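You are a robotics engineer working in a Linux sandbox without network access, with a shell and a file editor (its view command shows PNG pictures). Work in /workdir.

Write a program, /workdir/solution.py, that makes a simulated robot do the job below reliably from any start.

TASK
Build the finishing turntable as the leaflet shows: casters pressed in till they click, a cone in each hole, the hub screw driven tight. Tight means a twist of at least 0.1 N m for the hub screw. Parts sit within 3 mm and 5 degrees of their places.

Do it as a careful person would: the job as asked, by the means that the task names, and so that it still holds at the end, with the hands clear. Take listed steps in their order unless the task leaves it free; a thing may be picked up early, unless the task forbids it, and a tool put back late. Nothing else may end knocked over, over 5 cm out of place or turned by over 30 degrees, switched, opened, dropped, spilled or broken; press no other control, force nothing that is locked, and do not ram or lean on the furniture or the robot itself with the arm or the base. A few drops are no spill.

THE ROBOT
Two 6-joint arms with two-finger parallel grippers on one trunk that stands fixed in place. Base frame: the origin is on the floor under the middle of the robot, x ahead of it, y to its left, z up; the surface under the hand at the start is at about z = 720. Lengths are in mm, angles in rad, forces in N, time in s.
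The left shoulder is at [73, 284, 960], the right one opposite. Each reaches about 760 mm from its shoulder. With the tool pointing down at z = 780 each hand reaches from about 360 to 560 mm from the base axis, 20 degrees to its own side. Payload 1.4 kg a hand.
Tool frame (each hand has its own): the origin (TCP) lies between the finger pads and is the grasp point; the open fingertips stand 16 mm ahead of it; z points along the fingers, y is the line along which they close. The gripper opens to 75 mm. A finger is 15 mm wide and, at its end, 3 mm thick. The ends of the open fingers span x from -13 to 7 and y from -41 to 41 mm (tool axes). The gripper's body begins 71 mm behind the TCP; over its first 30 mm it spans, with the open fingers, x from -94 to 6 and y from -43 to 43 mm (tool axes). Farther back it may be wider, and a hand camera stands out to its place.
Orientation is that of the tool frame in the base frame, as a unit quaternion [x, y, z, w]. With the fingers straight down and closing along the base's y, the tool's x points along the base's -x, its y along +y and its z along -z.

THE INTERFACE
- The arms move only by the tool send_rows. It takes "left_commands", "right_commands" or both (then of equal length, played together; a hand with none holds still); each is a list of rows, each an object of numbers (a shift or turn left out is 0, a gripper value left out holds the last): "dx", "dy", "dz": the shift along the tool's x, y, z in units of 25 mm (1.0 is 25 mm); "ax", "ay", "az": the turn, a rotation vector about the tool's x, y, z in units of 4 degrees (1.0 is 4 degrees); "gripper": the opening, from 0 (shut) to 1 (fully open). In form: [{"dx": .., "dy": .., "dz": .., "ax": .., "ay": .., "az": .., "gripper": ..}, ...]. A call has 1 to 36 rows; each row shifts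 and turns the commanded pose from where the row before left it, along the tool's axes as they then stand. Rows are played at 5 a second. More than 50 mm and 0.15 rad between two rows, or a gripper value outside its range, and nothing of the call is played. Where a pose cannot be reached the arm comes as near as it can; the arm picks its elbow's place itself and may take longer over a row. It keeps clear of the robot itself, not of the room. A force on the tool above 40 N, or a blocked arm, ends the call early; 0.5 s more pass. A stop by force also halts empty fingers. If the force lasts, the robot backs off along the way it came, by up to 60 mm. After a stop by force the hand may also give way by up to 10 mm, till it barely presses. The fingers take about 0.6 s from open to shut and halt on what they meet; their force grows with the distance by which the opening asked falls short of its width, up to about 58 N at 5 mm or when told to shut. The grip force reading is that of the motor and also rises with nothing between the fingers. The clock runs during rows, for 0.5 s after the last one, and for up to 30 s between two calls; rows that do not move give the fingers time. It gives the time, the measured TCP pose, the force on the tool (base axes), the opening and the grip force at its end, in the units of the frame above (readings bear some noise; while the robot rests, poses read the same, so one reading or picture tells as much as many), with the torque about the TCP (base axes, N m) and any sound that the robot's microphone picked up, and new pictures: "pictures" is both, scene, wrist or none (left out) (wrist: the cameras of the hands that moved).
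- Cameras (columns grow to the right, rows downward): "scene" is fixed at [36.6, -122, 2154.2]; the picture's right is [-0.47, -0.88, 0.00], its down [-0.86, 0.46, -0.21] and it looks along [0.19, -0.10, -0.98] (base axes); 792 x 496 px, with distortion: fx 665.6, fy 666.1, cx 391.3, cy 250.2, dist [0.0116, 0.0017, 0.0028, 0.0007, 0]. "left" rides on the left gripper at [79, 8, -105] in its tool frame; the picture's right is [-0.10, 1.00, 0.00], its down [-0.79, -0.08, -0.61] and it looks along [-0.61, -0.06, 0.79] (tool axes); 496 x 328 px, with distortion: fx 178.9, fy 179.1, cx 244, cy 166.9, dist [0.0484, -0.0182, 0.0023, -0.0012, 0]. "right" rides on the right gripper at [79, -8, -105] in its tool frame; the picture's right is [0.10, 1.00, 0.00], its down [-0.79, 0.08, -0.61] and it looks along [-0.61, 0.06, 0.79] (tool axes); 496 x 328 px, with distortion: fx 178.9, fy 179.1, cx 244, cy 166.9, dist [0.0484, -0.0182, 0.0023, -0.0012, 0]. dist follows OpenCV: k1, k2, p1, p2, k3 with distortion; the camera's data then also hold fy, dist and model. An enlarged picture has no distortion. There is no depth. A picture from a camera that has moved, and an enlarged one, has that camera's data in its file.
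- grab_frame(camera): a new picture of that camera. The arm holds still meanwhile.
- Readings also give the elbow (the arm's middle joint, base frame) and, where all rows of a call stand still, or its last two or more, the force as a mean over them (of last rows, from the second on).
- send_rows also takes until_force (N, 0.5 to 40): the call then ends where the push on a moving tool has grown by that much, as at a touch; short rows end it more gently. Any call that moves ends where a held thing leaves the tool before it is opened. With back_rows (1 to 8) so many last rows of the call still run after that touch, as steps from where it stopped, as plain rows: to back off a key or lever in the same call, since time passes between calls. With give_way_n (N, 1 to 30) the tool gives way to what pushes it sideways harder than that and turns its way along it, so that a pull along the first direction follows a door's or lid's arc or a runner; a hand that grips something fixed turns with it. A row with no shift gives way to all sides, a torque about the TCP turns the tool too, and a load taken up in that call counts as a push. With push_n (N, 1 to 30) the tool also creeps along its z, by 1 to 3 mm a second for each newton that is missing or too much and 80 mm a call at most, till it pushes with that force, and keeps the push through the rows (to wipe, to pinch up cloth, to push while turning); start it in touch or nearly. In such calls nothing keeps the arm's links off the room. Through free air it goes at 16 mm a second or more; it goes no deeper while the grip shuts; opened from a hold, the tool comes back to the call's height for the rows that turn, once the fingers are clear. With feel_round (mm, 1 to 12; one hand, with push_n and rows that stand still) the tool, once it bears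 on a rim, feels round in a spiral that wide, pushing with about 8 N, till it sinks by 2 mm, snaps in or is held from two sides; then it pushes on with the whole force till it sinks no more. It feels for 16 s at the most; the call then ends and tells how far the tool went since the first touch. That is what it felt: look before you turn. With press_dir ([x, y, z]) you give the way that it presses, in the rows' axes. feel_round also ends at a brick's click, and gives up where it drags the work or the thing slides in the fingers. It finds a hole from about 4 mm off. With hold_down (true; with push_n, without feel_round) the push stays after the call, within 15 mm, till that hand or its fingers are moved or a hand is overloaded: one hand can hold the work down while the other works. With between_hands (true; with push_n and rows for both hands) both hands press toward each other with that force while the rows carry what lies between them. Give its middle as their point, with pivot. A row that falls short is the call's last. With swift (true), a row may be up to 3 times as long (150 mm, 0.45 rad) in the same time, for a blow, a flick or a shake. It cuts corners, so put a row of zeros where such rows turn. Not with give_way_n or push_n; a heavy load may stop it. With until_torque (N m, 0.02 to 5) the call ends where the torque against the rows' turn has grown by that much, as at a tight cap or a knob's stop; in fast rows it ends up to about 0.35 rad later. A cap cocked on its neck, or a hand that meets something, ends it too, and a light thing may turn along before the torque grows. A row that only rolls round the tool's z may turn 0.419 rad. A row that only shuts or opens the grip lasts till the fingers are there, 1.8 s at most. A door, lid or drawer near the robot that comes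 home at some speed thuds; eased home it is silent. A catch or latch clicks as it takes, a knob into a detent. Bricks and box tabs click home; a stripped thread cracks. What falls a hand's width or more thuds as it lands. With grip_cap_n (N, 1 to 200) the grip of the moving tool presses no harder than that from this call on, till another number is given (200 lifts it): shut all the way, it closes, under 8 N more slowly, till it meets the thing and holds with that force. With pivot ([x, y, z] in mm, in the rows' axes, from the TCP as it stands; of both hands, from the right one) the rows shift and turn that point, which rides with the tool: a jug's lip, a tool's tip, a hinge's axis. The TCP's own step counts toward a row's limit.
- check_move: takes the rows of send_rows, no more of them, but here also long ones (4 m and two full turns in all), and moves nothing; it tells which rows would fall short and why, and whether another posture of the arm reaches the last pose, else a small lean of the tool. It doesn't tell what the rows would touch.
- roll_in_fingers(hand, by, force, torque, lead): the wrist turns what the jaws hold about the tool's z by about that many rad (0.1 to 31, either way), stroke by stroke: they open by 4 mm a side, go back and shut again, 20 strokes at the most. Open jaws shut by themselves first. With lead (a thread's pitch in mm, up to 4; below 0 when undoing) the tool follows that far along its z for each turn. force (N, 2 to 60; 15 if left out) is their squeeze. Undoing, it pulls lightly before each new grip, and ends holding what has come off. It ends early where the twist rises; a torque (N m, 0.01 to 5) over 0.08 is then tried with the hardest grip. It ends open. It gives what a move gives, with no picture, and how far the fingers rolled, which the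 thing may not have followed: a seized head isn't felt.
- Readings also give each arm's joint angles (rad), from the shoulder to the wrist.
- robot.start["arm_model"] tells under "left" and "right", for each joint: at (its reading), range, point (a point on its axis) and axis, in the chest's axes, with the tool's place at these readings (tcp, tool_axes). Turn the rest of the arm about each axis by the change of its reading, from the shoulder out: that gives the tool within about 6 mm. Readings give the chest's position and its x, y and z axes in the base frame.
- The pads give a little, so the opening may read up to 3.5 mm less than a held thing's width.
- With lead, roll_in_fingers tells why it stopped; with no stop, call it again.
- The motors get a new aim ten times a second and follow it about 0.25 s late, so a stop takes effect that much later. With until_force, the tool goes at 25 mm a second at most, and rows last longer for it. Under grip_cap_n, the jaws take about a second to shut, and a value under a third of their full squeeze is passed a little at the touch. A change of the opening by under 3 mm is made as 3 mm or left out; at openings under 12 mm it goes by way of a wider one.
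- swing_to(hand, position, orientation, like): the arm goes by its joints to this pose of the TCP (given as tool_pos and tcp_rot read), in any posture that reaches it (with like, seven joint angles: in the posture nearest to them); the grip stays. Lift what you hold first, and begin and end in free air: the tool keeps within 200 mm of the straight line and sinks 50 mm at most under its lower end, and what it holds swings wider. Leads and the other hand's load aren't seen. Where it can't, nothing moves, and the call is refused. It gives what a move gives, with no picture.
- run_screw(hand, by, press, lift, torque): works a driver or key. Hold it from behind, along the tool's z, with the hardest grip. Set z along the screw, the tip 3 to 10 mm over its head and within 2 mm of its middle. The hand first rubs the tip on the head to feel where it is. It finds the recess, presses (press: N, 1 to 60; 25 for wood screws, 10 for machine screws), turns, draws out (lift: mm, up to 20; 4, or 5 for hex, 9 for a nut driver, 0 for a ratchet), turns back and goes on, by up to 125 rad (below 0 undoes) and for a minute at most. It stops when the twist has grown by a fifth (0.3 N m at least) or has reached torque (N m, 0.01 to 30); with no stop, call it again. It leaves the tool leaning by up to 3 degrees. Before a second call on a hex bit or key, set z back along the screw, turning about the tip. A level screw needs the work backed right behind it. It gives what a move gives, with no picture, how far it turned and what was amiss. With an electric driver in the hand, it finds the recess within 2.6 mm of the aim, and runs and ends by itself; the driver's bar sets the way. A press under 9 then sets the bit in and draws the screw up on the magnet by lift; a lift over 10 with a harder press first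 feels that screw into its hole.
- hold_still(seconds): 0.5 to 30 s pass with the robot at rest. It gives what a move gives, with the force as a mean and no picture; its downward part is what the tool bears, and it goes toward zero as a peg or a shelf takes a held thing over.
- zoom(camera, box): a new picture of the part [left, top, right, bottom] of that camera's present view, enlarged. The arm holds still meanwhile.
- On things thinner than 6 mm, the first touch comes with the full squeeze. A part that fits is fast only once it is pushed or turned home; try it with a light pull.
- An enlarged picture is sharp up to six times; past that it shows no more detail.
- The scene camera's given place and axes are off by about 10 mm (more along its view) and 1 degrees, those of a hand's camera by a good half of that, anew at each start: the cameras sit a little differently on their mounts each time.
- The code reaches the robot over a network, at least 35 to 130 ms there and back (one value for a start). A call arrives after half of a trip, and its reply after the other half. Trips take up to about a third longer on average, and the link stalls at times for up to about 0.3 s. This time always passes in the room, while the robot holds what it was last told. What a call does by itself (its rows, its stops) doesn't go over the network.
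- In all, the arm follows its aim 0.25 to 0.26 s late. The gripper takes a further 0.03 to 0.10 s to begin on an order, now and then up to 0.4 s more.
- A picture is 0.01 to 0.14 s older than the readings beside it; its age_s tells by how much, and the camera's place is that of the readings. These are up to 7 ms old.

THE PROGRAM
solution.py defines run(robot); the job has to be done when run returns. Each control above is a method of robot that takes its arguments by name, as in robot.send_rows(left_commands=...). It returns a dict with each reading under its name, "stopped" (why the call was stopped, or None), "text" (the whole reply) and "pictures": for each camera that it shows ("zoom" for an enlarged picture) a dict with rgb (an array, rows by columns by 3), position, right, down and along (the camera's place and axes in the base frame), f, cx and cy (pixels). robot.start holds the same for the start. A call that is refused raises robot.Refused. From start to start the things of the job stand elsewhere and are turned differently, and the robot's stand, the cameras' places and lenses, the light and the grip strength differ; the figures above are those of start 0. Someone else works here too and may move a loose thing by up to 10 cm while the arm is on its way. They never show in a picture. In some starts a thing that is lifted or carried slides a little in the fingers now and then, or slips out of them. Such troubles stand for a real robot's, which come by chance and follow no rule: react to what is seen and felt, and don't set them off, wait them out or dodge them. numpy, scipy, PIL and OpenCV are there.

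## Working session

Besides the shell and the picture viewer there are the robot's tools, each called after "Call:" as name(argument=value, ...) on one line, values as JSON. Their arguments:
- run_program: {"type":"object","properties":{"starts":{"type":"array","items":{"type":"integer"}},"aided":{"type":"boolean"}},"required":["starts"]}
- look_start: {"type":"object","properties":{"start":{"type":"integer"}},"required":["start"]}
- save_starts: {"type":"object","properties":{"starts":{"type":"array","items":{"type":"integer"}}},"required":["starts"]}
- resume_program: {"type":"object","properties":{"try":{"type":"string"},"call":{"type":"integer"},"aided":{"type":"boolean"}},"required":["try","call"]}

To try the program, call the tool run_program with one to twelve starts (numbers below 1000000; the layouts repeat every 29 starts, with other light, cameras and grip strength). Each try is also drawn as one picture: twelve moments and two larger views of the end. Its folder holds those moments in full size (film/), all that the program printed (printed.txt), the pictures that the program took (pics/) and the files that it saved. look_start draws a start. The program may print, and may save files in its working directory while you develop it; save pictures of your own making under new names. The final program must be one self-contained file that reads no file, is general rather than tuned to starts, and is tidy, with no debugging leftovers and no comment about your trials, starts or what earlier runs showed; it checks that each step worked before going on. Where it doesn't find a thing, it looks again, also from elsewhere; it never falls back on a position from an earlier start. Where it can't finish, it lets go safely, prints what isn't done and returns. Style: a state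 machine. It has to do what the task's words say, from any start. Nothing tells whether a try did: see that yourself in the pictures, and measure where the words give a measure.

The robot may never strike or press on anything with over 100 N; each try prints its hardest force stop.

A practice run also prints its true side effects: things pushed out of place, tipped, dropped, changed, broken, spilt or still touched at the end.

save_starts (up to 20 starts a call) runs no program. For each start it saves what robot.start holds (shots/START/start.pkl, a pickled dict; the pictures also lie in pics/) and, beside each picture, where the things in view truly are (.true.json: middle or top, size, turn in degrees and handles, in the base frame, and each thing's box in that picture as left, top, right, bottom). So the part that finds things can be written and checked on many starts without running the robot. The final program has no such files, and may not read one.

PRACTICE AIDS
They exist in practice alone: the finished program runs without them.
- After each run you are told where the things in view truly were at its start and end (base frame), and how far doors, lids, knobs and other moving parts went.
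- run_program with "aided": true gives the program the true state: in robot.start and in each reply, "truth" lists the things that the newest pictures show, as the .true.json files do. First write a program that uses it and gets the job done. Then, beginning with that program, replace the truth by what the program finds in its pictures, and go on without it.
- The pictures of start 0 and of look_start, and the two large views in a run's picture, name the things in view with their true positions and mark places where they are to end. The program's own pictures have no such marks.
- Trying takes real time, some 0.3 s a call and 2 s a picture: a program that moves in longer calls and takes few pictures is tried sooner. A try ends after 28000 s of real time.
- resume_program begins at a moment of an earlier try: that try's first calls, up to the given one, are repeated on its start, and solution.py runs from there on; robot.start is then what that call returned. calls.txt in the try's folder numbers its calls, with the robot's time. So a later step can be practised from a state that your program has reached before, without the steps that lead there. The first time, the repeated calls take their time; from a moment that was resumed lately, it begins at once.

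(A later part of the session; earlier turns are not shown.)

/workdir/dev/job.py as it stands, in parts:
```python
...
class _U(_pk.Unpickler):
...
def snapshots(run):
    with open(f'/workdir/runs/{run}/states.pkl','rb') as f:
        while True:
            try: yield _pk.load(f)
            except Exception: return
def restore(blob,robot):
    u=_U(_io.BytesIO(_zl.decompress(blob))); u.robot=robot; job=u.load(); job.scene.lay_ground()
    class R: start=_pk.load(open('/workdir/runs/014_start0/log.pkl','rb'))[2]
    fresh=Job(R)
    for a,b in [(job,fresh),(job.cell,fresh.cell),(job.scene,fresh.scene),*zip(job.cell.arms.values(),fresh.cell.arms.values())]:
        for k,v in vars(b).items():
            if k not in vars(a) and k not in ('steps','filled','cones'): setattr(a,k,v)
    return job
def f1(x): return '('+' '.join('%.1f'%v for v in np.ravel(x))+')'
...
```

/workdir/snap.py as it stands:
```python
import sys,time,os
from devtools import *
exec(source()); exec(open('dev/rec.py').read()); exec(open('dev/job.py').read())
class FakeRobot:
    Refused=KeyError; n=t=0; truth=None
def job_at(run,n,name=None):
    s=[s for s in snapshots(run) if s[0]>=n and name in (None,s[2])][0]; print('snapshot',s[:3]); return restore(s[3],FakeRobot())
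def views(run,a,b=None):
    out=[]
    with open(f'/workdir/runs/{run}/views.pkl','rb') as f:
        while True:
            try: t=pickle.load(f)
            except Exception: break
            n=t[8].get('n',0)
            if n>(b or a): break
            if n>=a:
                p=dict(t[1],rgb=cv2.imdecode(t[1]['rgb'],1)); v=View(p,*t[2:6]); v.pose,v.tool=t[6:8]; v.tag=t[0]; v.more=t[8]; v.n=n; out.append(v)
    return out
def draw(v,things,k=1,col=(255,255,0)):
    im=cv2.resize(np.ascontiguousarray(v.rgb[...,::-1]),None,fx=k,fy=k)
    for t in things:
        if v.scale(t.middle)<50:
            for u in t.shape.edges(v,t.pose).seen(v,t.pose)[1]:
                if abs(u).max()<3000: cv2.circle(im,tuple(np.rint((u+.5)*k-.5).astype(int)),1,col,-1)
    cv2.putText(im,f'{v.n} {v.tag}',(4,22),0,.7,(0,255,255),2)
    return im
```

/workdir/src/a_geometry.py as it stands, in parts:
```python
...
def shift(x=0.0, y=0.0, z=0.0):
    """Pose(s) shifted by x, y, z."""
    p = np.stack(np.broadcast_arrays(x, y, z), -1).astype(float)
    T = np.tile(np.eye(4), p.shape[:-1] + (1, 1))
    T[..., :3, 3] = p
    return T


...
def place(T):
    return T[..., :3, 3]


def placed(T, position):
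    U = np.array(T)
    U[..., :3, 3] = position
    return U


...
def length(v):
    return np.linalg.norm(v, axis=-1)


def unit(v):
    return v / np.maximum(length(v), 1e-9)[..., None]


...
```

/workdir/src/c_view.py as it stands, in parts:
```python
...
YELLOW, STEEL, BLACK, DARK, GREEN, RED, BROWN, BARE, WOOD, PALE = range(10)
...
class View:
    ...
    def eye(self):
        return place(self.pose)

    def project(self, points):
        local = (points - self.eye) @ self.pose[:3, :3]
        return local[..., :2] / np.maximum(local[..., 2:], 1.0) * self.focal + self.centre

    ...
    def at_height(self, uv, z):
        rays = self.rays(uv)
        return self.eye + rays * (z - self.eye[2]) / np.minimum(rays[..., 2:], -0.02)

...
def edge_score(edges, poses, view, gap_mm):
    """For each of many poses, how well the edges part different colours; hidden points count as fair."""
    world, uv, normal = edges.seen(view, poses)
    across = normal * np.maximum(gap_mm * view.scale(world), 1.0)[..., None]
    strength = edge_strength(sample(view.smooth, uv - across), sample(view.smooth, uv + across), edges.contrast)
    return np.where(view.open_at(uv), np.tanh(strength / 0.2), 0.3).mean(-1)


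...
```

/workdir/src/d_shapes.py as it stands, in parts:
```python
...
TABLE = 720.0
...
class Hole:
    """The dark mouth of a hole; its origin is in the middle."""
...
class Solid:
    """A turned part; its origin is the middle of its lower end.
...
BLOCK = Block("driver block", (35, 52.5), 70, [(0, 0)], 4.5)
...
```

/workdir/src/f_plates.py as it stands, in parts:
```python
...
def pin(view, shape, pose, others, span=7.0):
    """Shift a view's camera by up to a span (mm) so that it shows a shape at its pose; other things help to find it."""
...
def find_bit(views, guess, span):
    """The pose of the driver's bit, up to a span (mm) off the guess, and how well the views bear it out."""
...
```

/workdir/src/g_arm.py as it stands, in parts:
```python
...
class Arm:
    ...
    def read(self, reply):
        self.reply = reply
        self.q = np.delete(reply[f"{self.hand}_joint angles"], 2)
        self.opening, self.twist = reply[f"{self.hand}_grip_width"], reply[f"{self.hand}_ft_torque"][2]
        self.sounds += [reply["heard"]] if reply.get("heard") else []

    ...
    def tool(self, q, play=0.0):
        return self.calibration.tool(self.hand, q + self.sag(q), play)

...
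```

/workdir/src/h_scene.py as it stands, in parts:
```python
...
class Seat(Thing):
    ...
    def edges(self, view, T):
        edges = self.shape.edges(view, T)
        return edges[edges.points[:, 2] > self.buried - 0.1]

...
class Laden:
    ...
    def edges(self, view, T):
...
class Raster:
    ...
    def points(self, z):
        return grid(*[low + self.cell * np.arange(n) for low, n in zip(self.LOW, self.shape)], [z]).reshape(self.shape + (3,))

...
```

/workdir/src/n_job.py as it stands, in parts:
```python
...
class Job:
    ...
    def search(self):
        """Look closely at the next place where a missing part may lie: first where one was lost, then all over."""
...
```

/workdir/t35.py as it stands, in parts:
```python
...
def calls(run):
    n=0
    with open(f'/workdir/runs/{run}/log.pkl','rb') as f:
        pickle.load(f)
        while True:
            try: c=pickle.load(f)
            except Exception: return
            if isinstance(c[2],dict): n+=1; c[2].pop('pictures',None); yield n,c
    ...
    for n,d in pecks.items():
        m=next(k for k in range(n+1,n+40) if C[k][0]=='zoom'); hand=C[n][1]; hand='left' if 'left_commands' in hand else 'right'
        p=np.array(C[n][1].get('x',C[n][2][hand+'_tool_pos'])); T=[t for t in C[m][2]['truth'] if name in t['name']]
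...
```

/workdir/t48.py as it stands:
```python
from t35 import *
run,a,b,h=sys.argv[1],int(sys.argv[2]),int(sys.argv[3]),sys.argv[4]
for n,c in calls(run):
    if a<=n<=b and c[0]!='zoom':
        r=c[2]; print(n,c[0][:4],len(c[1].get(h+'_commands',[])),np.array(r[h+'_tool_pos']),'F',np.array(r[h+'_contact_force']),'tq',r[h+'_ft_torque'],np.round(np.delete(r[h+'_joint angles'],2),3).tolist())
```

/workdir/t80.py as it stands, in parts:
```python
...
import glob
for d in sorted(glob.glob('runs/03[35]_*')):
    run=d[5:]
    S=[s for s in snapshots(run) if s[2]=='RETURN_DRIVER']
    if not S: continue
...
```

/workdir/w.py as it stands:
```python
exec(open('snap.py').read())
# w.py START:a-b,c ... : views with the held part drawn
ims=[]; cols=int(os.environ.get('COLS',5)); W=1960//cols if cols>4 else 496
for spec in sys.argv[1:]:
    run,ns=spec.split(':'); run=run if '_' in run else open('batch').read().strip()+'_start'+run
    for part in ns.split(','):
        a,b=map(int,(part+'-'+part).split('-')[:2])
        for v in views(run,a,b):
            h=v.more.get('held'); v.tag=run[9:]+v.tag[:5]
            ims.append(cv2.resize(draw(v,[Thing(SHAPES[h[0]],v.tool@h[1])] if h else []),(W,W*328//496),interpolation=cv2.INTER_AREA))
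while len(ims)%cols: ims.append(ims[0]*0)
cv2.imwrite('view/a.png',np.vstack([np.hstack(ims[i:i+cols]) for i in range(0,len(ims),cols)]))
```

```bash
cd /workdir; cat > t81.py <<'E'
exec(open('snap.py').read())
import glob
from t35 import calls
TIP=Solid("tip", [(0, 0), (0.8, 0), (2.8, 8.5), (2.8, 24.5), (0,24.5)], STEEL, ())
ims=[]
for d in sorted(glob.glob('runs/03[35]_*')):
    run=d[5:]
    A=list(snapshots(run)); S=[s for s in A if s[2]=='RETURN_DRIVER']
    if not S: continue
    job=restore(S[0][3],FakeRobot()); a=job.arm; g=job.driver_grasp
    if g is None: continue
    end=[s[0] for s in A if s[0]>S[-1][0]]
    C={n:c for n,c in calls(run) if n>=S[0][0]}
    def foot(n):
        q=np.delete(C[n][2][a.hand+'_joint angles'],2); return a.tool(q)@g
    home=place(job.driver_home)
    # the last call before the fingers open
    op=[n for n,c in C.items() if c[2][a.hand+'_grip_width']>55]
    first=[n for n,c in C.items() if len(c[1].get(a.hand+'_commands',[]))==7][0]
    print(run,'first',f1(place(foot(first))-home),'in at',f1(place(foot(op[0]-3))-home) if op else None, op[0]-S[0][0] if op else '')
    block=job.scene.fixtures[BLOCK]
    for view in [v for v in views(run,S[0][0],S[0][0]+40) if v.tag=='RETURN_DRIVER']:
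        own=foot(view.n); mouth=job.driver_home
        top, pose = placed(mouth, [*place(mouth)[:2], TABLE + BLOCK.thickness]), placed(block.pose, [*place(mouth)[:2], TABLE])
        p0=view.eye.copy()
        pin(view, BLOCK, pose, [], 24); s=pin(view, Hole(BLOCK.hole_radius), top, [(BLOCK, pose)], 4)
        tip, support = find_bit([view], placed(own, [*place(own)[:2], top[2, 3]]), 16)
        ch=(view.at_height(view.project(place(tip)), top[2, 3]) - place(own))
        poses=tip@shift(z=np.arange(-8,8,.25)); e=TIP.edges(view,tip); e=e[e.points[:,2]<10]
        t2=poses[edge_score(e,poses,view,0.6).argmax()]
        ch2=(view.at_height(view.project(place(t2)), top[2, 3]) - place(own))
        sight=unit((place(top)-view.eye)*[1,1,0]); B=np.array([sight,np.cross([0,0,1],sight)])
        ref=B@(place(foot(op[0]-3))-home) if op else 0
        print('   ',view.n,'el %.0f d %.0f'%(np.degrees(np.arcsin(unit(view.eye-place(top))[2])),length(view.eye-place(top))),'pin %.2f bit %.2f'%(s,support),'err along,across',f1(-B@ch-ref),f1(-B@ch2-ref))
E
python t81.py
```

```text
Traceback (most recent call last):
  File "/workdir/t81.py", line 18, in <module>
    op=[n for n,c in C.items() if c[2][a.hand+'_grip_width']>55]
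                                  ~~~~^^^^^^^^^^^^^^^^^^^^^^
KeyError: 'right_grip_width'
```

```bash
cd /workdir; sed -i "s/if n>=S\[0\]\[0\]}/if n>=S[0][0] and 'left_grip_width' in c[2]}/; s/^    def foot(n):/    def foot(n):\n        n=max(k for k in C if k<=n)/" t81.py; python t81.py
```

```text
033_start1 first (-0.6 1.4 59.0) in at (-8.2 0.9 49.3) 25
    1094 el 32 d 384 pin 0.74 bit 0.68 err along,across (0.6 0.5) (-0.2 0.5)
033_start14 first (-0.3 -2.5 60.2) in at (-5.8 -3.6 52.4) 17
    1237 el 32 d 384 pin 0.62 bit 0.54 err along,across (-0.3 1.0) (10.7 1.1)
033_start16 first (-3.6 0.2 54.5) in at (-4.3 -0.1 51.0) 35
    1072 el 31 d 380 pin 0.55 bit 0.59 err along,across (12.6 0.4) (12.6 0.4)
    1080 el 31 d 382 pin 0.63 bit 0.62 err along,across (2.7 -0.3) (4.4 -0.3)
    1090 el 32 d 382 pin 0.60 bit 0.62 err along,across (-0.2 1.1) (0.2 1.1)
033_start23 first (7.6 1.7 63.6) in at (-7.9 -1.5 52.9) 20
    838 el 23 d 292 pin 0.69 bit 0.67 err along,across (1.2 2.5) (-1.9 2.4)
033_start24 first (1.3 2.3 60.8) in at (-7.2 2.6 55.6) 22
    908 el 32 d 383 pin 0.59 bit 0.54 err along,across (1.8 1.5) (0.1 1.5)
033_start27 first (-3.8 0.3 51.2) in at (-3.8 0.3 51.2) 7
033_start28 first (-0.1 0.2 59.5) in at (-10.6 -3.4 52.8) 23
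    977 el 23 d 293 pin 0.69 bit 0.70 err along,across (0.7 1.1) (-2.2 1.0)
033_start4 first (5.7 2.4 72.3) in at (-6.0 -2.5 52.0) 22
    934 el 22 d 381 pin 0.64 bit 0.66 err along,across (0.2 3.5) (4.5 3.6)
035_start29 first (-1.8 1.3 59.0) in at None 
    1237 el 22 d 514 pin 0.55 bit 0.67 err along,across (-4.7 -4.3) (-6.6 -4.3)
    1244 el 22 d 513 pin 0.70 bit 0.65 err along,across (2.1 -4.1) (-17.9 -3.9)
    1250 el 21 d 512 pin 0.60 bit 0.71 err along,across (-1.0 -6.4) (-2.9 -6.4)
035_start35 first (-4.9 2.1 51.2) in at (-4.9 2.1 51.2) 9
035_start39 first (-3.2 2.4 54.9) in at (-4.1 3.5 50.2) 59
    852 el 32 d 379 pin 0.53 bit 0.52 err along,across (12.2 -0.0) (10.7 -0.0)
    863 el 23 d 294 pin 0.78 bit 0.66 err along,across (2.5 -2.0) (3.1 -2.0)
    872 el 23 d 293 pin 0.74 bit 0.63 err along,across (2.6 -1.7) (2.6 -1.7)
035_start40 first (-1.1 -1.2 59.0) in at (-3.9 -0.2 54.1) 260
    1207 el 33 d 386 pin 0.62 bit 0.49 err along,across (5.2 -3.0) (5.6 -3.0)
    1217 el 33 d 386 pin 0.45 bit 0.48 err along,across (6.8 -2.3) (18.2 -2.3)
    1226 el 33 d 386 pin 0.62 bit 0.52 err along,across (0.2 -0.7) (1.4 -0.7)
035_start42 first (-2.5 -2.3 55.2) in at (-5.5 -3.1 53.5) 45
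    913 el 31 d 382 pin 0.68 bit 0.47 err along,across (9.4 0.8) (14.7 0.8)
    921 el 31 d 381 pin 0.58 bit 0.49 err along,across (0.6 1.2) (0.6 1.2)
    927 el 31 d 380 pin 0.59 bit 0.46 err along,across (8.6 1.1) (8.6 1.1)
035_start50 first (-4.2 1.9 53.4) in at (-4.2 1.9 53.4) 10
035_start51 first (4.8 1.8 60.5) in at (-7.1 -1.6 52.4) 20
    948 el 33 d 398 pin 0.57 bit 0.47 err along,across (1.5 1.5) (1.5 1.5)
035_start54 first (-2.4 2.7 59.6) in at (-7.8 3.7 53.4) 34
    1012 el 22 d 381 pin 0.64 bit 0.71 err along,across (4.9 0.3) (-0.2 0.3)
    1023 el 23 d 380 pin 0.58 bit 0.71 err along,across (5.0 0.7) (1.9 0.8)
```

```bash
cd /workdir; sed -n 431,526p runs/035_start51/out.txt | grep -v "    pin" | cut -c1-330
```

```text
#703 1243s cpu199 SEAT_BIT  0
    plate platter 0.71 sight 1.00 (0.2 0.0 -0.6 -0.5) #710
    bit 0.42 vs guess (6.9 3.1 1.7) miss (6.2 8.3 32.2) tilt 1.4
SEAT_BIT: the right arm was stopped: stopped in row 3 (right hand): the arm was blocked; the commanded pose is now the measured one
#718 1280s cpu201 RECOVER  0
#721 1283s cpu201 SEAT_BIT  0
    plate platter 0.70 sight 1.00 (0.2 0.1 -1.1 -0.5) #729
    bit 0.63 vs guess (-0.1 0.4 0.8) miss (1.6 5.8 33.2) tilt 0.9
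    steer 5 (-3.1 -1.8 -0.1) -> (-2.5 -1.8 0.1) tilt 0.6 J3 0.97
    bit 0.61 vs guess (-0.4 1.2 0.9) miss (2.9 2.6 6.7) tilt 0.8
    steer 5 (-2.0 -1.7 -0.7) -> (-1.6 -1.4 -0.5) tilt 0.8 J3 0.97
    bit 0.60 vs guess (0.9 0.5 -0.3) miss (2.4 2.2 6.2) tilt 0.7
    steer 5 (-1.5 -1.3 -0.2) -> (-0.8 -0.2 -0.7) tilt 0.8 J3 0.98
    bit 0.60 vs guess (-1.5 0.4 -0.2) miss (0.5 1.1 7.6) tilt 1.0
    bit 0.61 vs guess (2.2 -2.0 0.6) miss (-4.0 -3.6 0.2) tilt 1.3
    steer 5 (-0.9 -2.1 -4.5) -> (-2.0 -1.3 -4.6) tilt 0.9 J3 0.97
    bit 0.58 vs guess (-1.5 1.0 -0.8) miss (2.7 5.8 11.2) tilt 1.1
    steer 5 (-0.2 -3.3 -5.2) -> (0.3 0.4 -3.1) tilt 0.5 J3 0.96
    bit 0.62 vs guess (-0.5 -0.5 -0.3) miss (2.5 2.3 9.0) tilt 0.8
    bit 0.60 vs guess (0.1 0.6 1.5) miss (-1.2 0.3 -0.9) tilt 0.6
    steer 5 (0.5 0.9 -4.6) -> (1.4 0.8 -2.3) tilt 0.6 J3 0.97
    bit 0.59 vs guess (0.0 0.0 0.5) miss (1.9 0.8 8.4) tilt 0.2
    steer 5 (1.0 1.2 -2.4) -> (1.8 1.9 -2.1) tilt 0.1 J3 0.97
    bit 0.59 vs guess (0.1 0.2 -1.5) miss (1.0 0.5 6.6) tilt 0.2
    steer 1 (1.7 1.3 -0.6) -> (-0.1 0.7 -1.5) tilt 0.5 J3 0.97
    bit 0.60 vs guess (-0.3 0.0 -0.9) miss (2.9 2.0 7.5) tilt 0.7
    bit 0.62 vs guess (1.2 -0.1 1.1) miss (-11.1 -11.3 -8.4) tilt 2.4
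SEAT_BIT: the right arm was stopped: stopped in row 7 (right hand): the arm was blocked; the commanded pose is now the measured one
#830 1513s cpu209 RECOVER  0
#833 1516s cpu209 SEAT_BIT  0
    plate platter 0.71 sight 1.00 (0.1 -0.4 -0.8 -0.5) #841
    bit 0.64 vs guess (-1.6 1.5 -0.1) miss (3.3 -0.2 29.8) tilt 0.1
    steer 2 (-3.8 -0.2 0.8) -> (-0.1 0.7 2.9) tilt 0.1 J3 1.00
    bit 0.58 vs guess (-0.3 -0.3 -1.6) miss (0.3 -0.4 2.7) tilt 0.7
    bit 0.62 vs guess (2.3 -1.5 2.5) miss (-0.7 -1.2 -0.6) tilt 0.5
SEAT_BIT: the right arm was stopped: stopped in row 7 (right hand): the arm was blocked; the commanded pose is now the measured one
#863 1589s cpu211 RECOVER  0
#866 1592s cpu211 SEAT_BIT  0
    plate platter 0.73 sight 0.80 (0.2 -0.8 0.8 -0.4) #874
    bit 0.56 vs guess (-0.3 -1.0 0.1) miss (-0.9 3.0 28.5) tilt 0.9
    steer 3 (-2.9 -1.1 -0.5) -> (0.2 -0.4 2.1) tilt 0.2 J3 1.00
    bit 0.56 vs guess (-1.8 2.1 -0.7) miss (-0.8 1.1 3.6) tilt 0.4
    steer 5 (1.3 -0.6 2.4) -> (0.8 1.7 2.4) tilt 0.2 J3 1.00
    bit 0.58 vs guess (0.3 0.2 -0.4) miss (-0.3 -1.3 3.5) tilt 0.3
    steer 5 (0.9 1.8 2.5) -> (-0.9 -0.7 0.3) tilt 0.6 J3 1.00
    bit 0.57 vs guess (0.8 -0.8 0.4) miss (2.5 -0.3 6.0) tilt 0.6
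    steer 3 (-1.6 1.1 -0.0) -> (-0.5 -0.1 0.0) tilt 0.7 J3 1.00
    bit 0.60 vs guess (0.2 -1.1 0.9) miss (2.0 0.2 8.7) tilt 0.5
    bit 0.52 vs guess (0.5 0.7 -0.4) miss (-0.4 -0.4 -1.8) tilt 0.7
#919 1704s cpu216 DRIVE  0
#936 1728s cpu216 RETURN_DRIVER  0
    steer 5 (-1.4 -1.6 -5.4) -> (-1.0 -0.6 -1.9) tilt 1.4 J3 1.41
```

```bash
cd /workdir; grep -h "was stopped" runs/03[135]_*/out.txt | sed 's/[0-9.-]\+/N/g' | cut -c1-250 | sort | uniq -c | sort -rn | head -20; grep -c "was blocked" runs/03[135]_*/out.txt | grep -v ":0"
```

```text
      7 RECOVER: the left arm was stopped: stopped in row N (left hand): the force on the tool passed its limit at N N (the readings are from after the stop); the commanded pose is now the measured one
      5 SEAT_BIT: the right arm was stopped: stopped in row N (right hand): the force on the tool passed its limit at N N (the readings are from after the stop); the commanded pose is now the measured one
      5 SEAT_BIT: the right arm was stopped: stopped in row N (right hand): the arm was blocked; the commanded pose is now the measured one
      5 CARRY: the left arm was stopped: stopped in row N (left hand): the held thing left the tool; the commanded pose is now the measured one
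      4 CARRY: the right arm was stopped: stopped in row N (right hand): the held thing left the tool; the commanded pose is now the measured one
      3 RECOVER: the right arm was stopped: stopped in row N (right hand): the arm was blocked; the commanded pose is now the measured one
      2 TAKE: the right arm was stopped: row N (row N: the arm would meet the robot's body; short by N mm and N rad)
      2 RECOVER: the left arm was stopped: stopped in row N (left hand): the arm was blocked; the commanded pose is now the measured one
      2 CLICK: the left arm was stopped: stopped in row N (left hand): the force on the tool passed its limit at N N (the readings are from after the stop); the commanded pose is now the measured one
      1 TAKE: the right arm was stopped: stopped in row N (right hand): the held thing left the tool; the commanded pose is now the measured one
      1 TAKE: the right arm was stopped: stopped in row N (right hand): the force on the tool passed its limit at N N (the readings are from after the stop); the commanded pose is now the measured one
      1 TAKE: the right arm was stopped: stopped in row N (right hand): the arm was blocked; the commanded pose is now the measured one
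      1 TAKE: the left arm was stopped: stopped in row N (left hand): the held thing left the tool; the commanded pose is now the measured one
      1 TAKE: the left arm was stopped: stopped in row N (left hand): the force on the tool passed its limit at N N (the readings are from after the stop); the commanded pose is now the measured one
      1 TAKE: the left arm was stopped: row N (row N: the arm would meet the robot's body; short by N mm and N rad)
      1 SET_DOWN: the left arm was stopped: stopped in row N (left hand): the held thing left the tool; the commanded pose is now the measured one
      1 SEAT_BIT: the left arm was stopped: row N (row N: the arm would meet the other arm; short by N mm and N rad)
      1 INSERT: the right arm was stopped: stopped in row N (right hand): the held thing left the tool; the commanded pose is now the measured one
      1 INSERT: the left arm was stopped: stopped in row N (left hand): the held thing left the tool; the commanded pose is now the measured one
      1 INSERT: the left arm was stopped: stopped in row N (left hand): the arm was blocked; the commanded pose is now the measured one
runs/031_start22/out.txt:2
runs/033_start18/out.txt:1
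runs/035_start36/out.txt:7
runs/035_start40/out.txt:1
runs/035_start51/out.txt:3
```

```bash
cd /workdir; python t48.py 035_start51 703 720 right | cut -c1-200; python t48.py 035_start51 822 832 right | cut -c1-200; python t48.py 035_start51 852 864 right | cut -c1-200;  python t48.py 035_start40 1140 1153 right | cut -c1-200; python w.py 51:710-717,822-829,856-862
```

```text
703 send 15 [ 595.2 -104.5 1024. ] F [-0.7  0.2 -6.2] tq [0.03, -0.07, -0.04] [0.436, 0.471, 1.386, 0.267, 1.922, 0.213]
704 send 15 [ 521.8  139.2 1059.2] F [-4.7 -5.  -5.5] tq [0.07, -0.02, -0.04] [0.775, 0.775, 0.775, 0.527, 1.625, 0.002]
705 swin 0 [ 521.7  139.3 1059.3] F [-5.  -4.6 -6.9] tq [0.04, -0.03, -0.04] [0.775, 0.775, 0.773, 0.527, 1.625, 0.002]
706 send 0 [ 521.6  139.9 1059.6] F [-4.6 -4.  -5.1] tq [0.05, -0.01, -0.06] [0.775, 0.777, 0.771, 0.527, 1.625, 0.002]
708 send 0 [ 521.4  140.8 1060.2] F [-4.1 -3.4 -5.5] tq [0.01, 0.01, -0.08] [0.777, 0.778, 0.768, 0.527, 1.625, 0.002]
709 send 0 [ 521.4  141.  1060.3] F [-3.6 -4.  -4.6] tq [0.04, -0.03, -0.05] [0.777, 0.778, 0.766, 0.529, 1.625, 0.002]
712 send 0 [ 521.3  141.4 1060.2] F [-2.8 -3.3 -4.7] tq [0.03, 0.02, 0.0] [0.777, 0.78, 0.763, 0.529, 1.625, 0.0]
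713 send 0 [ 521.3  141.6 1060.2] F [-2.4 -3.  -4.5] tq [0.03, -0.03, -0.06] [0.777, 0.78, 0.763, 0.529, 1.625, 0.0]
715 send 7 [ 524.1  132.5 1036.6] F [ 5.   4.3 -0.8] tq [-0.05, -0.02, 0.01] [0.759, 0.726, 0.951, 0.398, 1.607, 0.003]
716 send 3 [ 523.3  133.1 1035.8] F [ 3.9  4.4 -1.6] tq [0.0, -0.06, 0.02] [0.759, 0.726, 0.951, 0.398, 1.602, 0.003]
717 send 3 [ 521.7  131.8 1033.3] F [ 1.1  1.1 -3.5] tq [0.03, 0.0, -0.01] [0.759, 0.726, 0.953, 0.41, 1.602, 0.003]
718 send 3 [ 518.7  129.7 1027.4] F [-0.1  1.  -2.1] tq [0.04, -0.06, 0.01] [0.761, 0.728, 0.955, 0.431, 1.602, 0.005]
719 send 0 [ 517.3  128.3 1025. ] F [ 0.5  0.2 -1.7] tq [0.05, 0.01, 0.0] [0.761, 0.728, 0.956, 0.443, 1.602, 0.005]
720 swin 0 [ 517.3  128.3 1026. ] F [-1.3 -0.3 -5. ] tq [-0.02, -0.02, 0.03] [0.761, 0.726, 0.955, 0.443, 1.602, 0.003]
822 send 7 [ 521.7  134.4 1031.9] F [-1.1 -0.7 -2.5] tq [-0.05, 0.02, 0.0] [0.77, 0.724, 0.969, 0.386, 1.635, 0.016]
823 swin 0 [ 522.   133.5 1033.3] F [-1.  -0.1 -4. ] tq [-0.01, 0.02, -0.03] [0.77, 0.724, 0.967, 0.387, 1.635, 0.014]
824 send 5 [ 515.7  128.5 1019.8] F [ 0.9  0.2 -2. ] tq [0.04, -0.05, 0.01] [0.77, 0.726, 0.976, 0.433, 1.634, 0.016]
826 send 0 [ 515.5  128.3 1017.7] F [ 0.5 -0.4 -1.5] tq [0.03, -0.07, -0.01] [0.77, 0.726, 0.979, 0.433, 1.634, 0.016]
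827 send 0 [ 515.4  128.3 1017.2] F [ 0.7 -1.  -3. ] tq [0.04, -0.06, -0.01] [0.77, 0.728, 0.979, 0.433, 1.634, 0.016]
829 swin 0 [ 515.6  128.1 1018.2] F [ 1.2  2.1 -2.3] tq [-0.04, 0.05, 0.01] [0.77, 0.726, 0.977, 0.433, 1.635, 0.016]
830 send 7 [ 511.   124.2 1023.1] F [ 1.5  1.3 -2.8] tq [0.04, -0.05, 0.02] [0.771, 0.71, 0.979, 0.461, 1.634, 0.016]
831 send 0 [ 510.2  123.4 1021.4] F [ 0.4 -0.7 -2.1] tq [0.07, -0.04, 0.01] [0.771, 0.71, 0.979, 0.469, 1.634, 0.016]
832 swin 0 [ 510.4  123.3 1022.6] F [-1.1 -0.8 -4.1] tq [-0.05, -0.01, -0.02] [0.77, 0.709, 0.977, 0.469, 1.635, 0.016]
852 send 0 [ 519.1  131.1 1032.6] F [ 1.3  1.7 -3.1] tq [0.03, -0.07, -0.03] [0.764, 0.703, 1.002, 0.375, 1.613, 0.003]
854 send 7 [ 519.4  131.6 1025.6] F [-1.  -2.2 -3.6] tq [-0.01, -0.05, -0.01] [0.764, 0.712, 1.007, 0.372, 1.611, 0.005]
855 swin 0 [ 520.1  131.  1027.1] F [ 0.1 -0.3 -2. ] tq [-0.01, -0.01, 0.0] [0.764, 0.71, 1.005, 0.374, 1.613, 0.003]
856 send 5 [ 519.1  131.1 1024.8] F [ 0.2 -0.8 -2.5] tq [0.14, -0.19, 0.02] [0.764, 0.712, 1.005, 0.375, 1.611, 0.005]
857 send 0 [ 519.1  131.1 1024.7] F [ 0.  -0.6 -1.5] tq [0.09, -0.16, -0.01] [0.764, 0.712, 1.005, 0.375, 1.611, 0.005]
859 send 0 [ 519.1  131.3 1024.6] F [-0.1  0.6 -2.4] tq [0.27, -0.21, 0.0] [0.764, 0.714, 1.005, 0.375, 1.611, 0.005]
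860 send 0 [ 519.2  131.3 1024.6] F [-0.5  0.2 -2.3] tq [0.13, -0.19, 0.0] [0.764, 0.714, 1.005, 0.375, 1.611, 0.005]
862 swin 0 [ 520.2  130.9 1026.7] F [ 0.2 -0.5 -3.6] tq [-0.01, -0.02, 0.0] [0.763, 0.712, 1.004, 0.374, 1.613, 0.003]
863 send 7 [ 516.6  128.2 1026.2] F [-0.4 -1.  -2.2] tq [0.02, -0.08, -0.02] [0.764, 0.705, 1.004, 0.398, 1.613, 0.005]
864 send 0 [ 514.8  127.1 1023.7] F [-0.1 -0.4 -2.7] tq [0.03, -0.05, 0.0] [0.764, 0.705, 1.005, 0.41, 1.613, 0.005]
1141 send 7 [ 515.4  103.8 1022.8] F [-0.6 -0.3 -1.4] tq [0.02, 0.01, 0.02] [0.726, 0.63, 1.127, 0.368, 1.585, 0.052]
1142 swin 0 [ 514.9  104.1 1024.6] F [-0.3  0.5 -2.6] tq [-0.03, 0.01, 0.04] [0.726, 0.628, 1.124, 0.37, 1.583, 0.052]
1143 send 5 [ 512.4  102.7 1019.9] F [1.2 0.8 0.6] tq [0.03, 0.05, -0.02] [0.726, 0.63, 1.126, 0.387, 1.583, 0.052]
1145 send 0 [ 512.3  102.8 1019.9] F [0.7 1.2 0.4] tq [0.02, 0.1, 0.03] [0.726, 0.63, 1.127, 0.386, 1.583, 0.052]
1146 send 0 [ 512.3  102.8 1019.9] F [1.  0.7 0.6] tq [-0.01, 0.02, -0.01] [0.726, 0.63, 1.127, 0.386, 1.583, 0.052]
1148 swin 0 [ 512.9  102.3 1021.5] F [-1.  -0.7 -4.2] tq [-0.03, 0.02, 0.02] [0.726, 0.628, 1.126, 0.384, 1.583, 0.052]
1149 send 7 [ 509.6   99.7 1016.8] F [ 0.5  0.4 -3. ] tq [0.06, -0.03, -0.05] [0.726, 0.628, 1.127, 0.41, 1.583, 0.052]
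1150 send 0 [ 508.7   99.1 1015.2] F [-1.  -0.2 -3.1] tq [0.08, -0.05, -0.02] [0.726, 0.628, 1.127, 0.415, 1.583, 0.052]
1151 swin 0 [ 508.8   99.1 1016.7] F [ 1.9  2.1 -2.3] tq [-0.01, 0.06, 0.01] [0.726, 0.627, 1.126, 0.415, 1.583, 0.052]
1152 send 2 [ 508.9   99.1 1016.9] F [ 0.9  1.1 -1.9] tq [-0.03, 0.02, -0.01] [0.726, 0.627, 1.126, 0.415, 1.583, 0.052]
1153 swin 0 [ 508.8   99.1 1016.8] F [-0.1 -0.1 -4. ] tq [-0.01, -0.02, -0.02] [0.726, 0.627, 1.126, 0.415, 1.583, 0.052]
```

View /workdir/view/a.png

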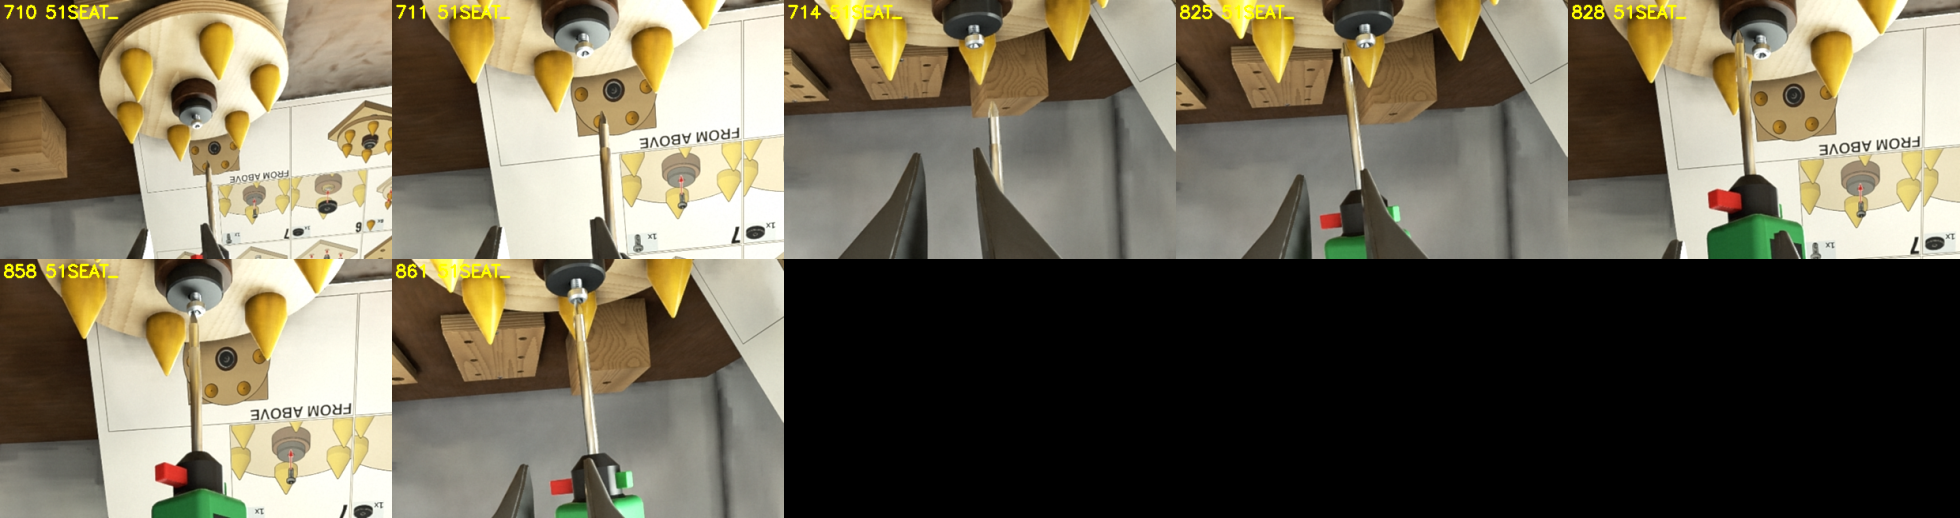

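```bash
cd /workdir; cat > t82.py <<'E'
from t35 import *
import glob
from scipy.spatial.transform import Rotation as R
def M(p,q): T=np.eye(4); T[:3,:3]=R.from_quat(q).as_matrix(); T[:3,3]=p; return T
allg=[]
for run in sys.argv[1:]:
    cmd={}; last={}
    for n,c in calls(run):
        r=c[2]
        if c[0]=='zoom': continue
        if c[0]=='swing_to': cmd[c[1]['hand']]=M(c[1]['position'],c[1]['orientation'])
        for h in ('left','right'):
            meas=M(r[h+'_tool_pos'],r[h+'_tcp_rot'])
            rows=c[1].get(h+'_commands')
            if rows and h in cmd:
                T=cmd[h]; stop=r.get('stopped'); k=int(re.search(r'row (\d+)',stop).group(1)) if stop else len(rows)
                for row in rows[:k]:
                    S=np.eye(4); S[:3,:3]=R.from_rotvec(np.radians(4)*np.array([row.get(a,0) for a in('ax','ay','az')])).as_matrix(); S[:3,3]=[25*row.get(a,0) for a in('dx','dy','dz')]; T=T@S
                g=T[:3,3]-meas[:3,3]; g0=T[:3,3]-last[h][:3,3]; ang=R.from_matrix(T[:3,:3].T@meas[:3,:3]).magnitude()
                if stop: print(run,n,h,'STOP',stop[14:75],k,len(rows),'gap',g,'%.0f'%np.linalg.norm(g),'vs before %.0f'%np.linalg.norm(g0),'ang %.2f'%ang); cmd[h]=meas
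                else: cmd[h]=T; allg.append((np.linalg.norm(g),ang,run,n))
            last[h]=meas
allg.sort(reverse=True); print([(round(a),round(b,2),r[-2:],n) for a,b,r,n in allg[:40]])
E
python t82.py 035_start51 035_start40 035_start36 033_start18 031_start22 035_start29 035_start35 035_start39
```

```text
035_start51 718 right STOP  3 (right hand): the arm was blocked; the commanded pose is n 3 3 gap [10.5  6.5 57.7] 59 vs before 53 ang 0.17
035_start51 830 right STOP  7 (right hand): the arm was blocked; the commanded pose is n 7 7 gap [ 6.9  5.6 67.5] 68 vs before 72 ang 0.18
035_start51 863 right STOP  7 (right hand): the arm was blocked; the commanded pose is n 7 7 gap [ 5.8  5.4 66.8] 67 vs before 66 ang 0.17Traceback (most recent call last):
  File "/workdir/t82.py", line 13, in <module>
    meas=M(r[h+'_tool_pos'],r[h+'_tcp_rot'])
           ~^^^^^^^^^^^^^^^
KeyError: 'left_tool_pos'
```

```bash
cd /workdir; sed -i "s/if c\[0\]=='zoom': continue/if 'left_tool_pos' not in r: continue/" t82.py; python t82.py 035_start51 035_start40 035_start36 033_start18 031_start22 035_start29 035_start35 035_start39
```

```text
035_start51 718 right STOP  3 (right hand): the arm was blocked; the commanded pose is n 3 3 gap [10.5  6.5 57.7] 59 vs before 53 ang 0.17
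035_start51 830 right STOP  7 (right hand): the arm was blocked; the commanded pose is n 7 7 gap [ 6.9  5.6 67.5] 68 vs before 72 ang 0.18
035_start51 863 right STOP  7 (right hand): the arm was blocked; the commanded pose is n 7 7 gap [ 5.8  5.4 66.8] 67 vs before 66 ang 0.17
035_start40 531 left STOP  4 (left hand): the force on the tool passed its limit at 40  4 4 gap [-26.6   4.1 -59.6] 65 vs before 67 ang 0.10
035_start40 1149 right STOP  7 (right hand): the arm was blocked; the commanded pose is n 7 7 gap [ 6.7  6.  65.4] 66 vs before 61 ang 0.17
035_start36 795 left STOP  6 (left hand): the arm was blocked; the commanded pose is no 6 6 gap [  5.5 -13.7  51.8] 54 vs before 73 ang 0.10
035_start36 865 left STOP  6 (left hand): the arm was blocked; the commanded pose is no 6 6 gap [  3.5 -12.3  48.7] 50 vs before 71 ang 0.10
035_start36 908 left STOP  6 (left hand): the arm was blocked; the commanded pose is no 6 6 gap [  2.4 -14.6  49.1] 51 vs before 54 ang 0.09
035_start36 938 right STOP  7 (right hand): the arm was blocked; the commanded pose is n 7 7 gap [11.5 17.8 55.8] 60 vs before 78 ang 0.12
035_start36 944 right STOP  6 (right hand): the arm was blocked; the commanded pose is n 6 6 gap [12.5 15.3 56.2] 60 vs before 76 ang 0.11
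035_start36 950 right STOP  6 (right hand): the arm was blocked; the commanded pose is n 6 6 gap [11.5 12.8 54. ] 57 vs before 75 ang 0.11
035_start36 956 right STOP  6 (right hand): the arm was blocked; the commanded pose is n 6 6 gap [10.3 11.8 55.2] 57 vs before 74 ang 0.11
033_start18 240 right STOP  4 (right hand): the force on the tool passed its limit at 40 4 4 gap [-27.1 -10.1 -54.7] 62 vs before 64 ang 0.12
033_start18 840 right STOP  1 (right hand): the arm was blocked; the commanded pose is n 1 1 gap [16.3 -0.9 59.9] 62 vs before 61 ang 0.16
033_start18 844 right STOP  8 (right hand): the force on the tool passed its limit at 47 8 14 gap [-97.3 170.1 116.7] 228 vs before 239 ang 0.39
033_start18 848 right STOP  7 (right hand): the force on the tool passed its limit at 50 7 14 gap [-75.8 147.7 104.9] 196 vs before 199 ang 0.37
033_start18 852 right STOP  7 (right hand): the force on the tool passed its limit at 48 7 14 gap [-75.1 146.8 104.7] 195 vs before 197 ang 0.39
033_start18 856 right STOP  7 (right hand): the force on the tool passed its limit at 46 7 14 gap [-74.7 146.2 104.5] 195 vs before 196 ang 0.40
033_start18 860 right STOP  7 (right hand): the force on the tool passed its limit at 46 7 14 gap [-74.4 145.1 104. ] 193 vs before 196 ang 0.40
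031_start22 1003 right STOP  13 (right hand): the arm was blocked; the commanded pose is  13 13 gap [ 2.6 10.2 65.5] 66 vs before 263 ang 0.17
031_start22 1225 right STOP  8 (right hand): the arm was blocked; the commanded pose is n 8 8 gap [ 6.1  7.3 65.1] 66 vs before 81 ang 0.17
035_start29 403 right STOP  9 (right hand): the held thing left the tool; the commanded  9 14 gap [-2.  -6.9  2.1] 7 vs before 162 ang 0.01
035_start29 775 left STOP  8 (left hand): the held thing left the tool; the commanded p 8 9 gap [-2.4  3.  -9.7] 10 vs before 53 ang 0.02
[(113, 0.28, '18', 160), (98, 0.24, '36', 129), (93, 0.23, '18', 192), (93, 0.22, '18', 118), (90, 0.22, '18', 159), (87, 0.27, '51', 921), (87, 0.27, '51', 922), (86, 0.27, '51', 924), (86, 0.27, '51', 923), (86, 0.27, '51', 925), (86, 0.26, '51', 930), (86, 0.26, '51', 934), (86, 0.27, '51', 928), (86, 0.26, '51', 931), (86, 0.27, '51', 929), (86, 0.27, '51', 926), (86, 0.27, '51', 927), (85, 0.26, '51', 933), (85, 0.2, '51', 198), (85, 0.26, '51', 932), (85, 0.19, '51', 158), (84, 0.21, '39', 136), (82, 0.19, '22', 101), (81, 0.18, '40', 411), (81, 0.19, '39', 188), (81, 0.25, '22', 1222), (81, 0.26, '22', 1223), (81, 0.26, '40', 1180), (80, 0.26, '22', 1221), (80, 0.25, '22', 1220), (80, 0.25, '40', 1181), (79, 0.25, '40', 1184), (79, 0.25, '22', 1210), (79, 0.25, '40', 1182), (79, 0.25, '40', 1185), (79, 0.25, '22', 1211), (79, 0.25, '40', 1183), (79, 0.25, '22', 1219), (79, 0.25, '40', 1186), (79, 0.25, '22', 1216)]
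```

```bash
cd /workdir; sed -i "s/else: cmd\[h\]=T; allg.append((np.linalg.norm(g),ang,run,n))/else: cmd[h]=T; g[2]>0 and allg.append((np.linalg.norm(g),ang,run,n,len(rows),np.linalg.norm(meas[:3,3]-last[h][:3,3])))/; s/^allg.sort.*/allg.sort(reverse=True); print([(round(a),round(b,2),r[-2:],n,k,round(m)) for a,b,r,n,k,m in allg[:70]])/; s/if stop: print(run,n,h/if stop: 'blocked' in stop and print(run,n,h/" t82.py; python t82.py $(ls runs | grep "^03[35]_") | cut -c1-3000 | grep -v STOP
```

```text
[(62, 0.14, 't4', 816, 15, 77), (61, 0.14, '50', 1167, 15, 76), (61, 0.14, '39', 742, 15, 78), (60, 0.15, '39', 864, 7, 9), (59, 0.15, '39', 873, 8, 11), (59, 0.14, 't1', 1042, 15, 77), (59, 0.14, '16', 976, 15, 75), (58, 0.15, '51', 846, 7, 23), (58, 0.13, '40', 1112, 15, 74), (58, 0.15, '39', 853, 7, 12), (58, 0.14, '51', 770, 7, 7), (57, 0.13, '42', 845, 15, 75), (57, 0.13, '42', 905, 8, 20), (57, 0.14, '54', 936, 15, 76), (57, 0.14, '51', 734, 7, 26), (57, 0.15, '40', 1249, 7, 9), (57, 0.15, '51', 715, 7, 25), (57, 0.14, '40', 1359, 5, 7), (57, 0.13, '24', 857, 15, 76), (56, 0.13, '35', 908, 15, 76), (56, 0.15, '51', 878, 7, 22), (56, 0.13, '28', 925, 15, 76), (56, 0.13, '20', 855, 15, 75), (56, 0.13, '16', 1064, 8, 24), (56, 0.13, '51', 703, 15, 78), (56, 0.13, '14', 1158, 15, 75), (56, 0.15, '40', 1366, 7, 9), (55, 0.14, '40', 1441, 7, 5), (55, 0.14, '27', 849, 15, 74), (55, 0.14, '51', 798, 7, 12), (55, 0.13, '29', 1365, 7, 3), (55, 0.14, 't4', 935, 8, 4), (55, 0.14, '40', 1443, 2, 0), (55, 0.13, '36', 901, 3, 2), (54, 0.13, '39', 877, 8, 6), (54, 0.13, '42', 939, 8, 7), (54, 0.13, '39', 890, 8, 7), (54, 0.15, '40', 1420, 3, 5), (53, 0.14, '40', 1339, 7, 8), (53, 0.15, '16', 1077, 3, 5), (53, 0.13, '20', 898, 7, 31), (53, 0.14, '23', 761, 15, 78), (53, 0.14, '40', 1358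, 7, 11), (53, 0.15, '54', 1024, 7, 10), (53, 0.14, '29', 1338, 3, 6), (53, 0.14, '29', 1267, 7, 14), (53, 0.13, '40', 1437, 7, 5), (53, 0.14, '42', 914, 7, 10), (53, 0.14, '29', 1337, 7, 8), (52, 0.14, '40', 1350, 7, 11), (52, 0.14, '51', 737, 3, 0), (52, 0.14, '40', 1208, 7, 10), (52, 0.13, '40', 1277, 7, 12), (52, 0.14, '40', 1113, 17, 236), (52, 0.14, '40', 1430, 7, 8), (52, 0.13, '29', 1429, 5, 10), (52, 0.15, '40', 1157, 7, 9), (52, 0.14, '40', 1292, 7, 9), (52, 0.13, '20', 930, 7, 32), (52, 0.13, '42', 937, 3, 2), (52, 0.14, '40', 1418, 7, 4), (52, 0.13, '29', 1360, 7, 10), (52, 0.12, '29', 1264, 5, 8), (52, 0.13, '42', 943, 8, 9), (52, 0.14, '39', 874, 6, 20), (52, 0.12, '51', 848, 3, 2), (51, 0.13, '20', 1011, 7, 10), (51, 0.14, '40', 1316, 3, 3), (51, 0.13, '29', 1356, 7, 9), (51, 0.14, '29', 1423, 7, 8)]
```

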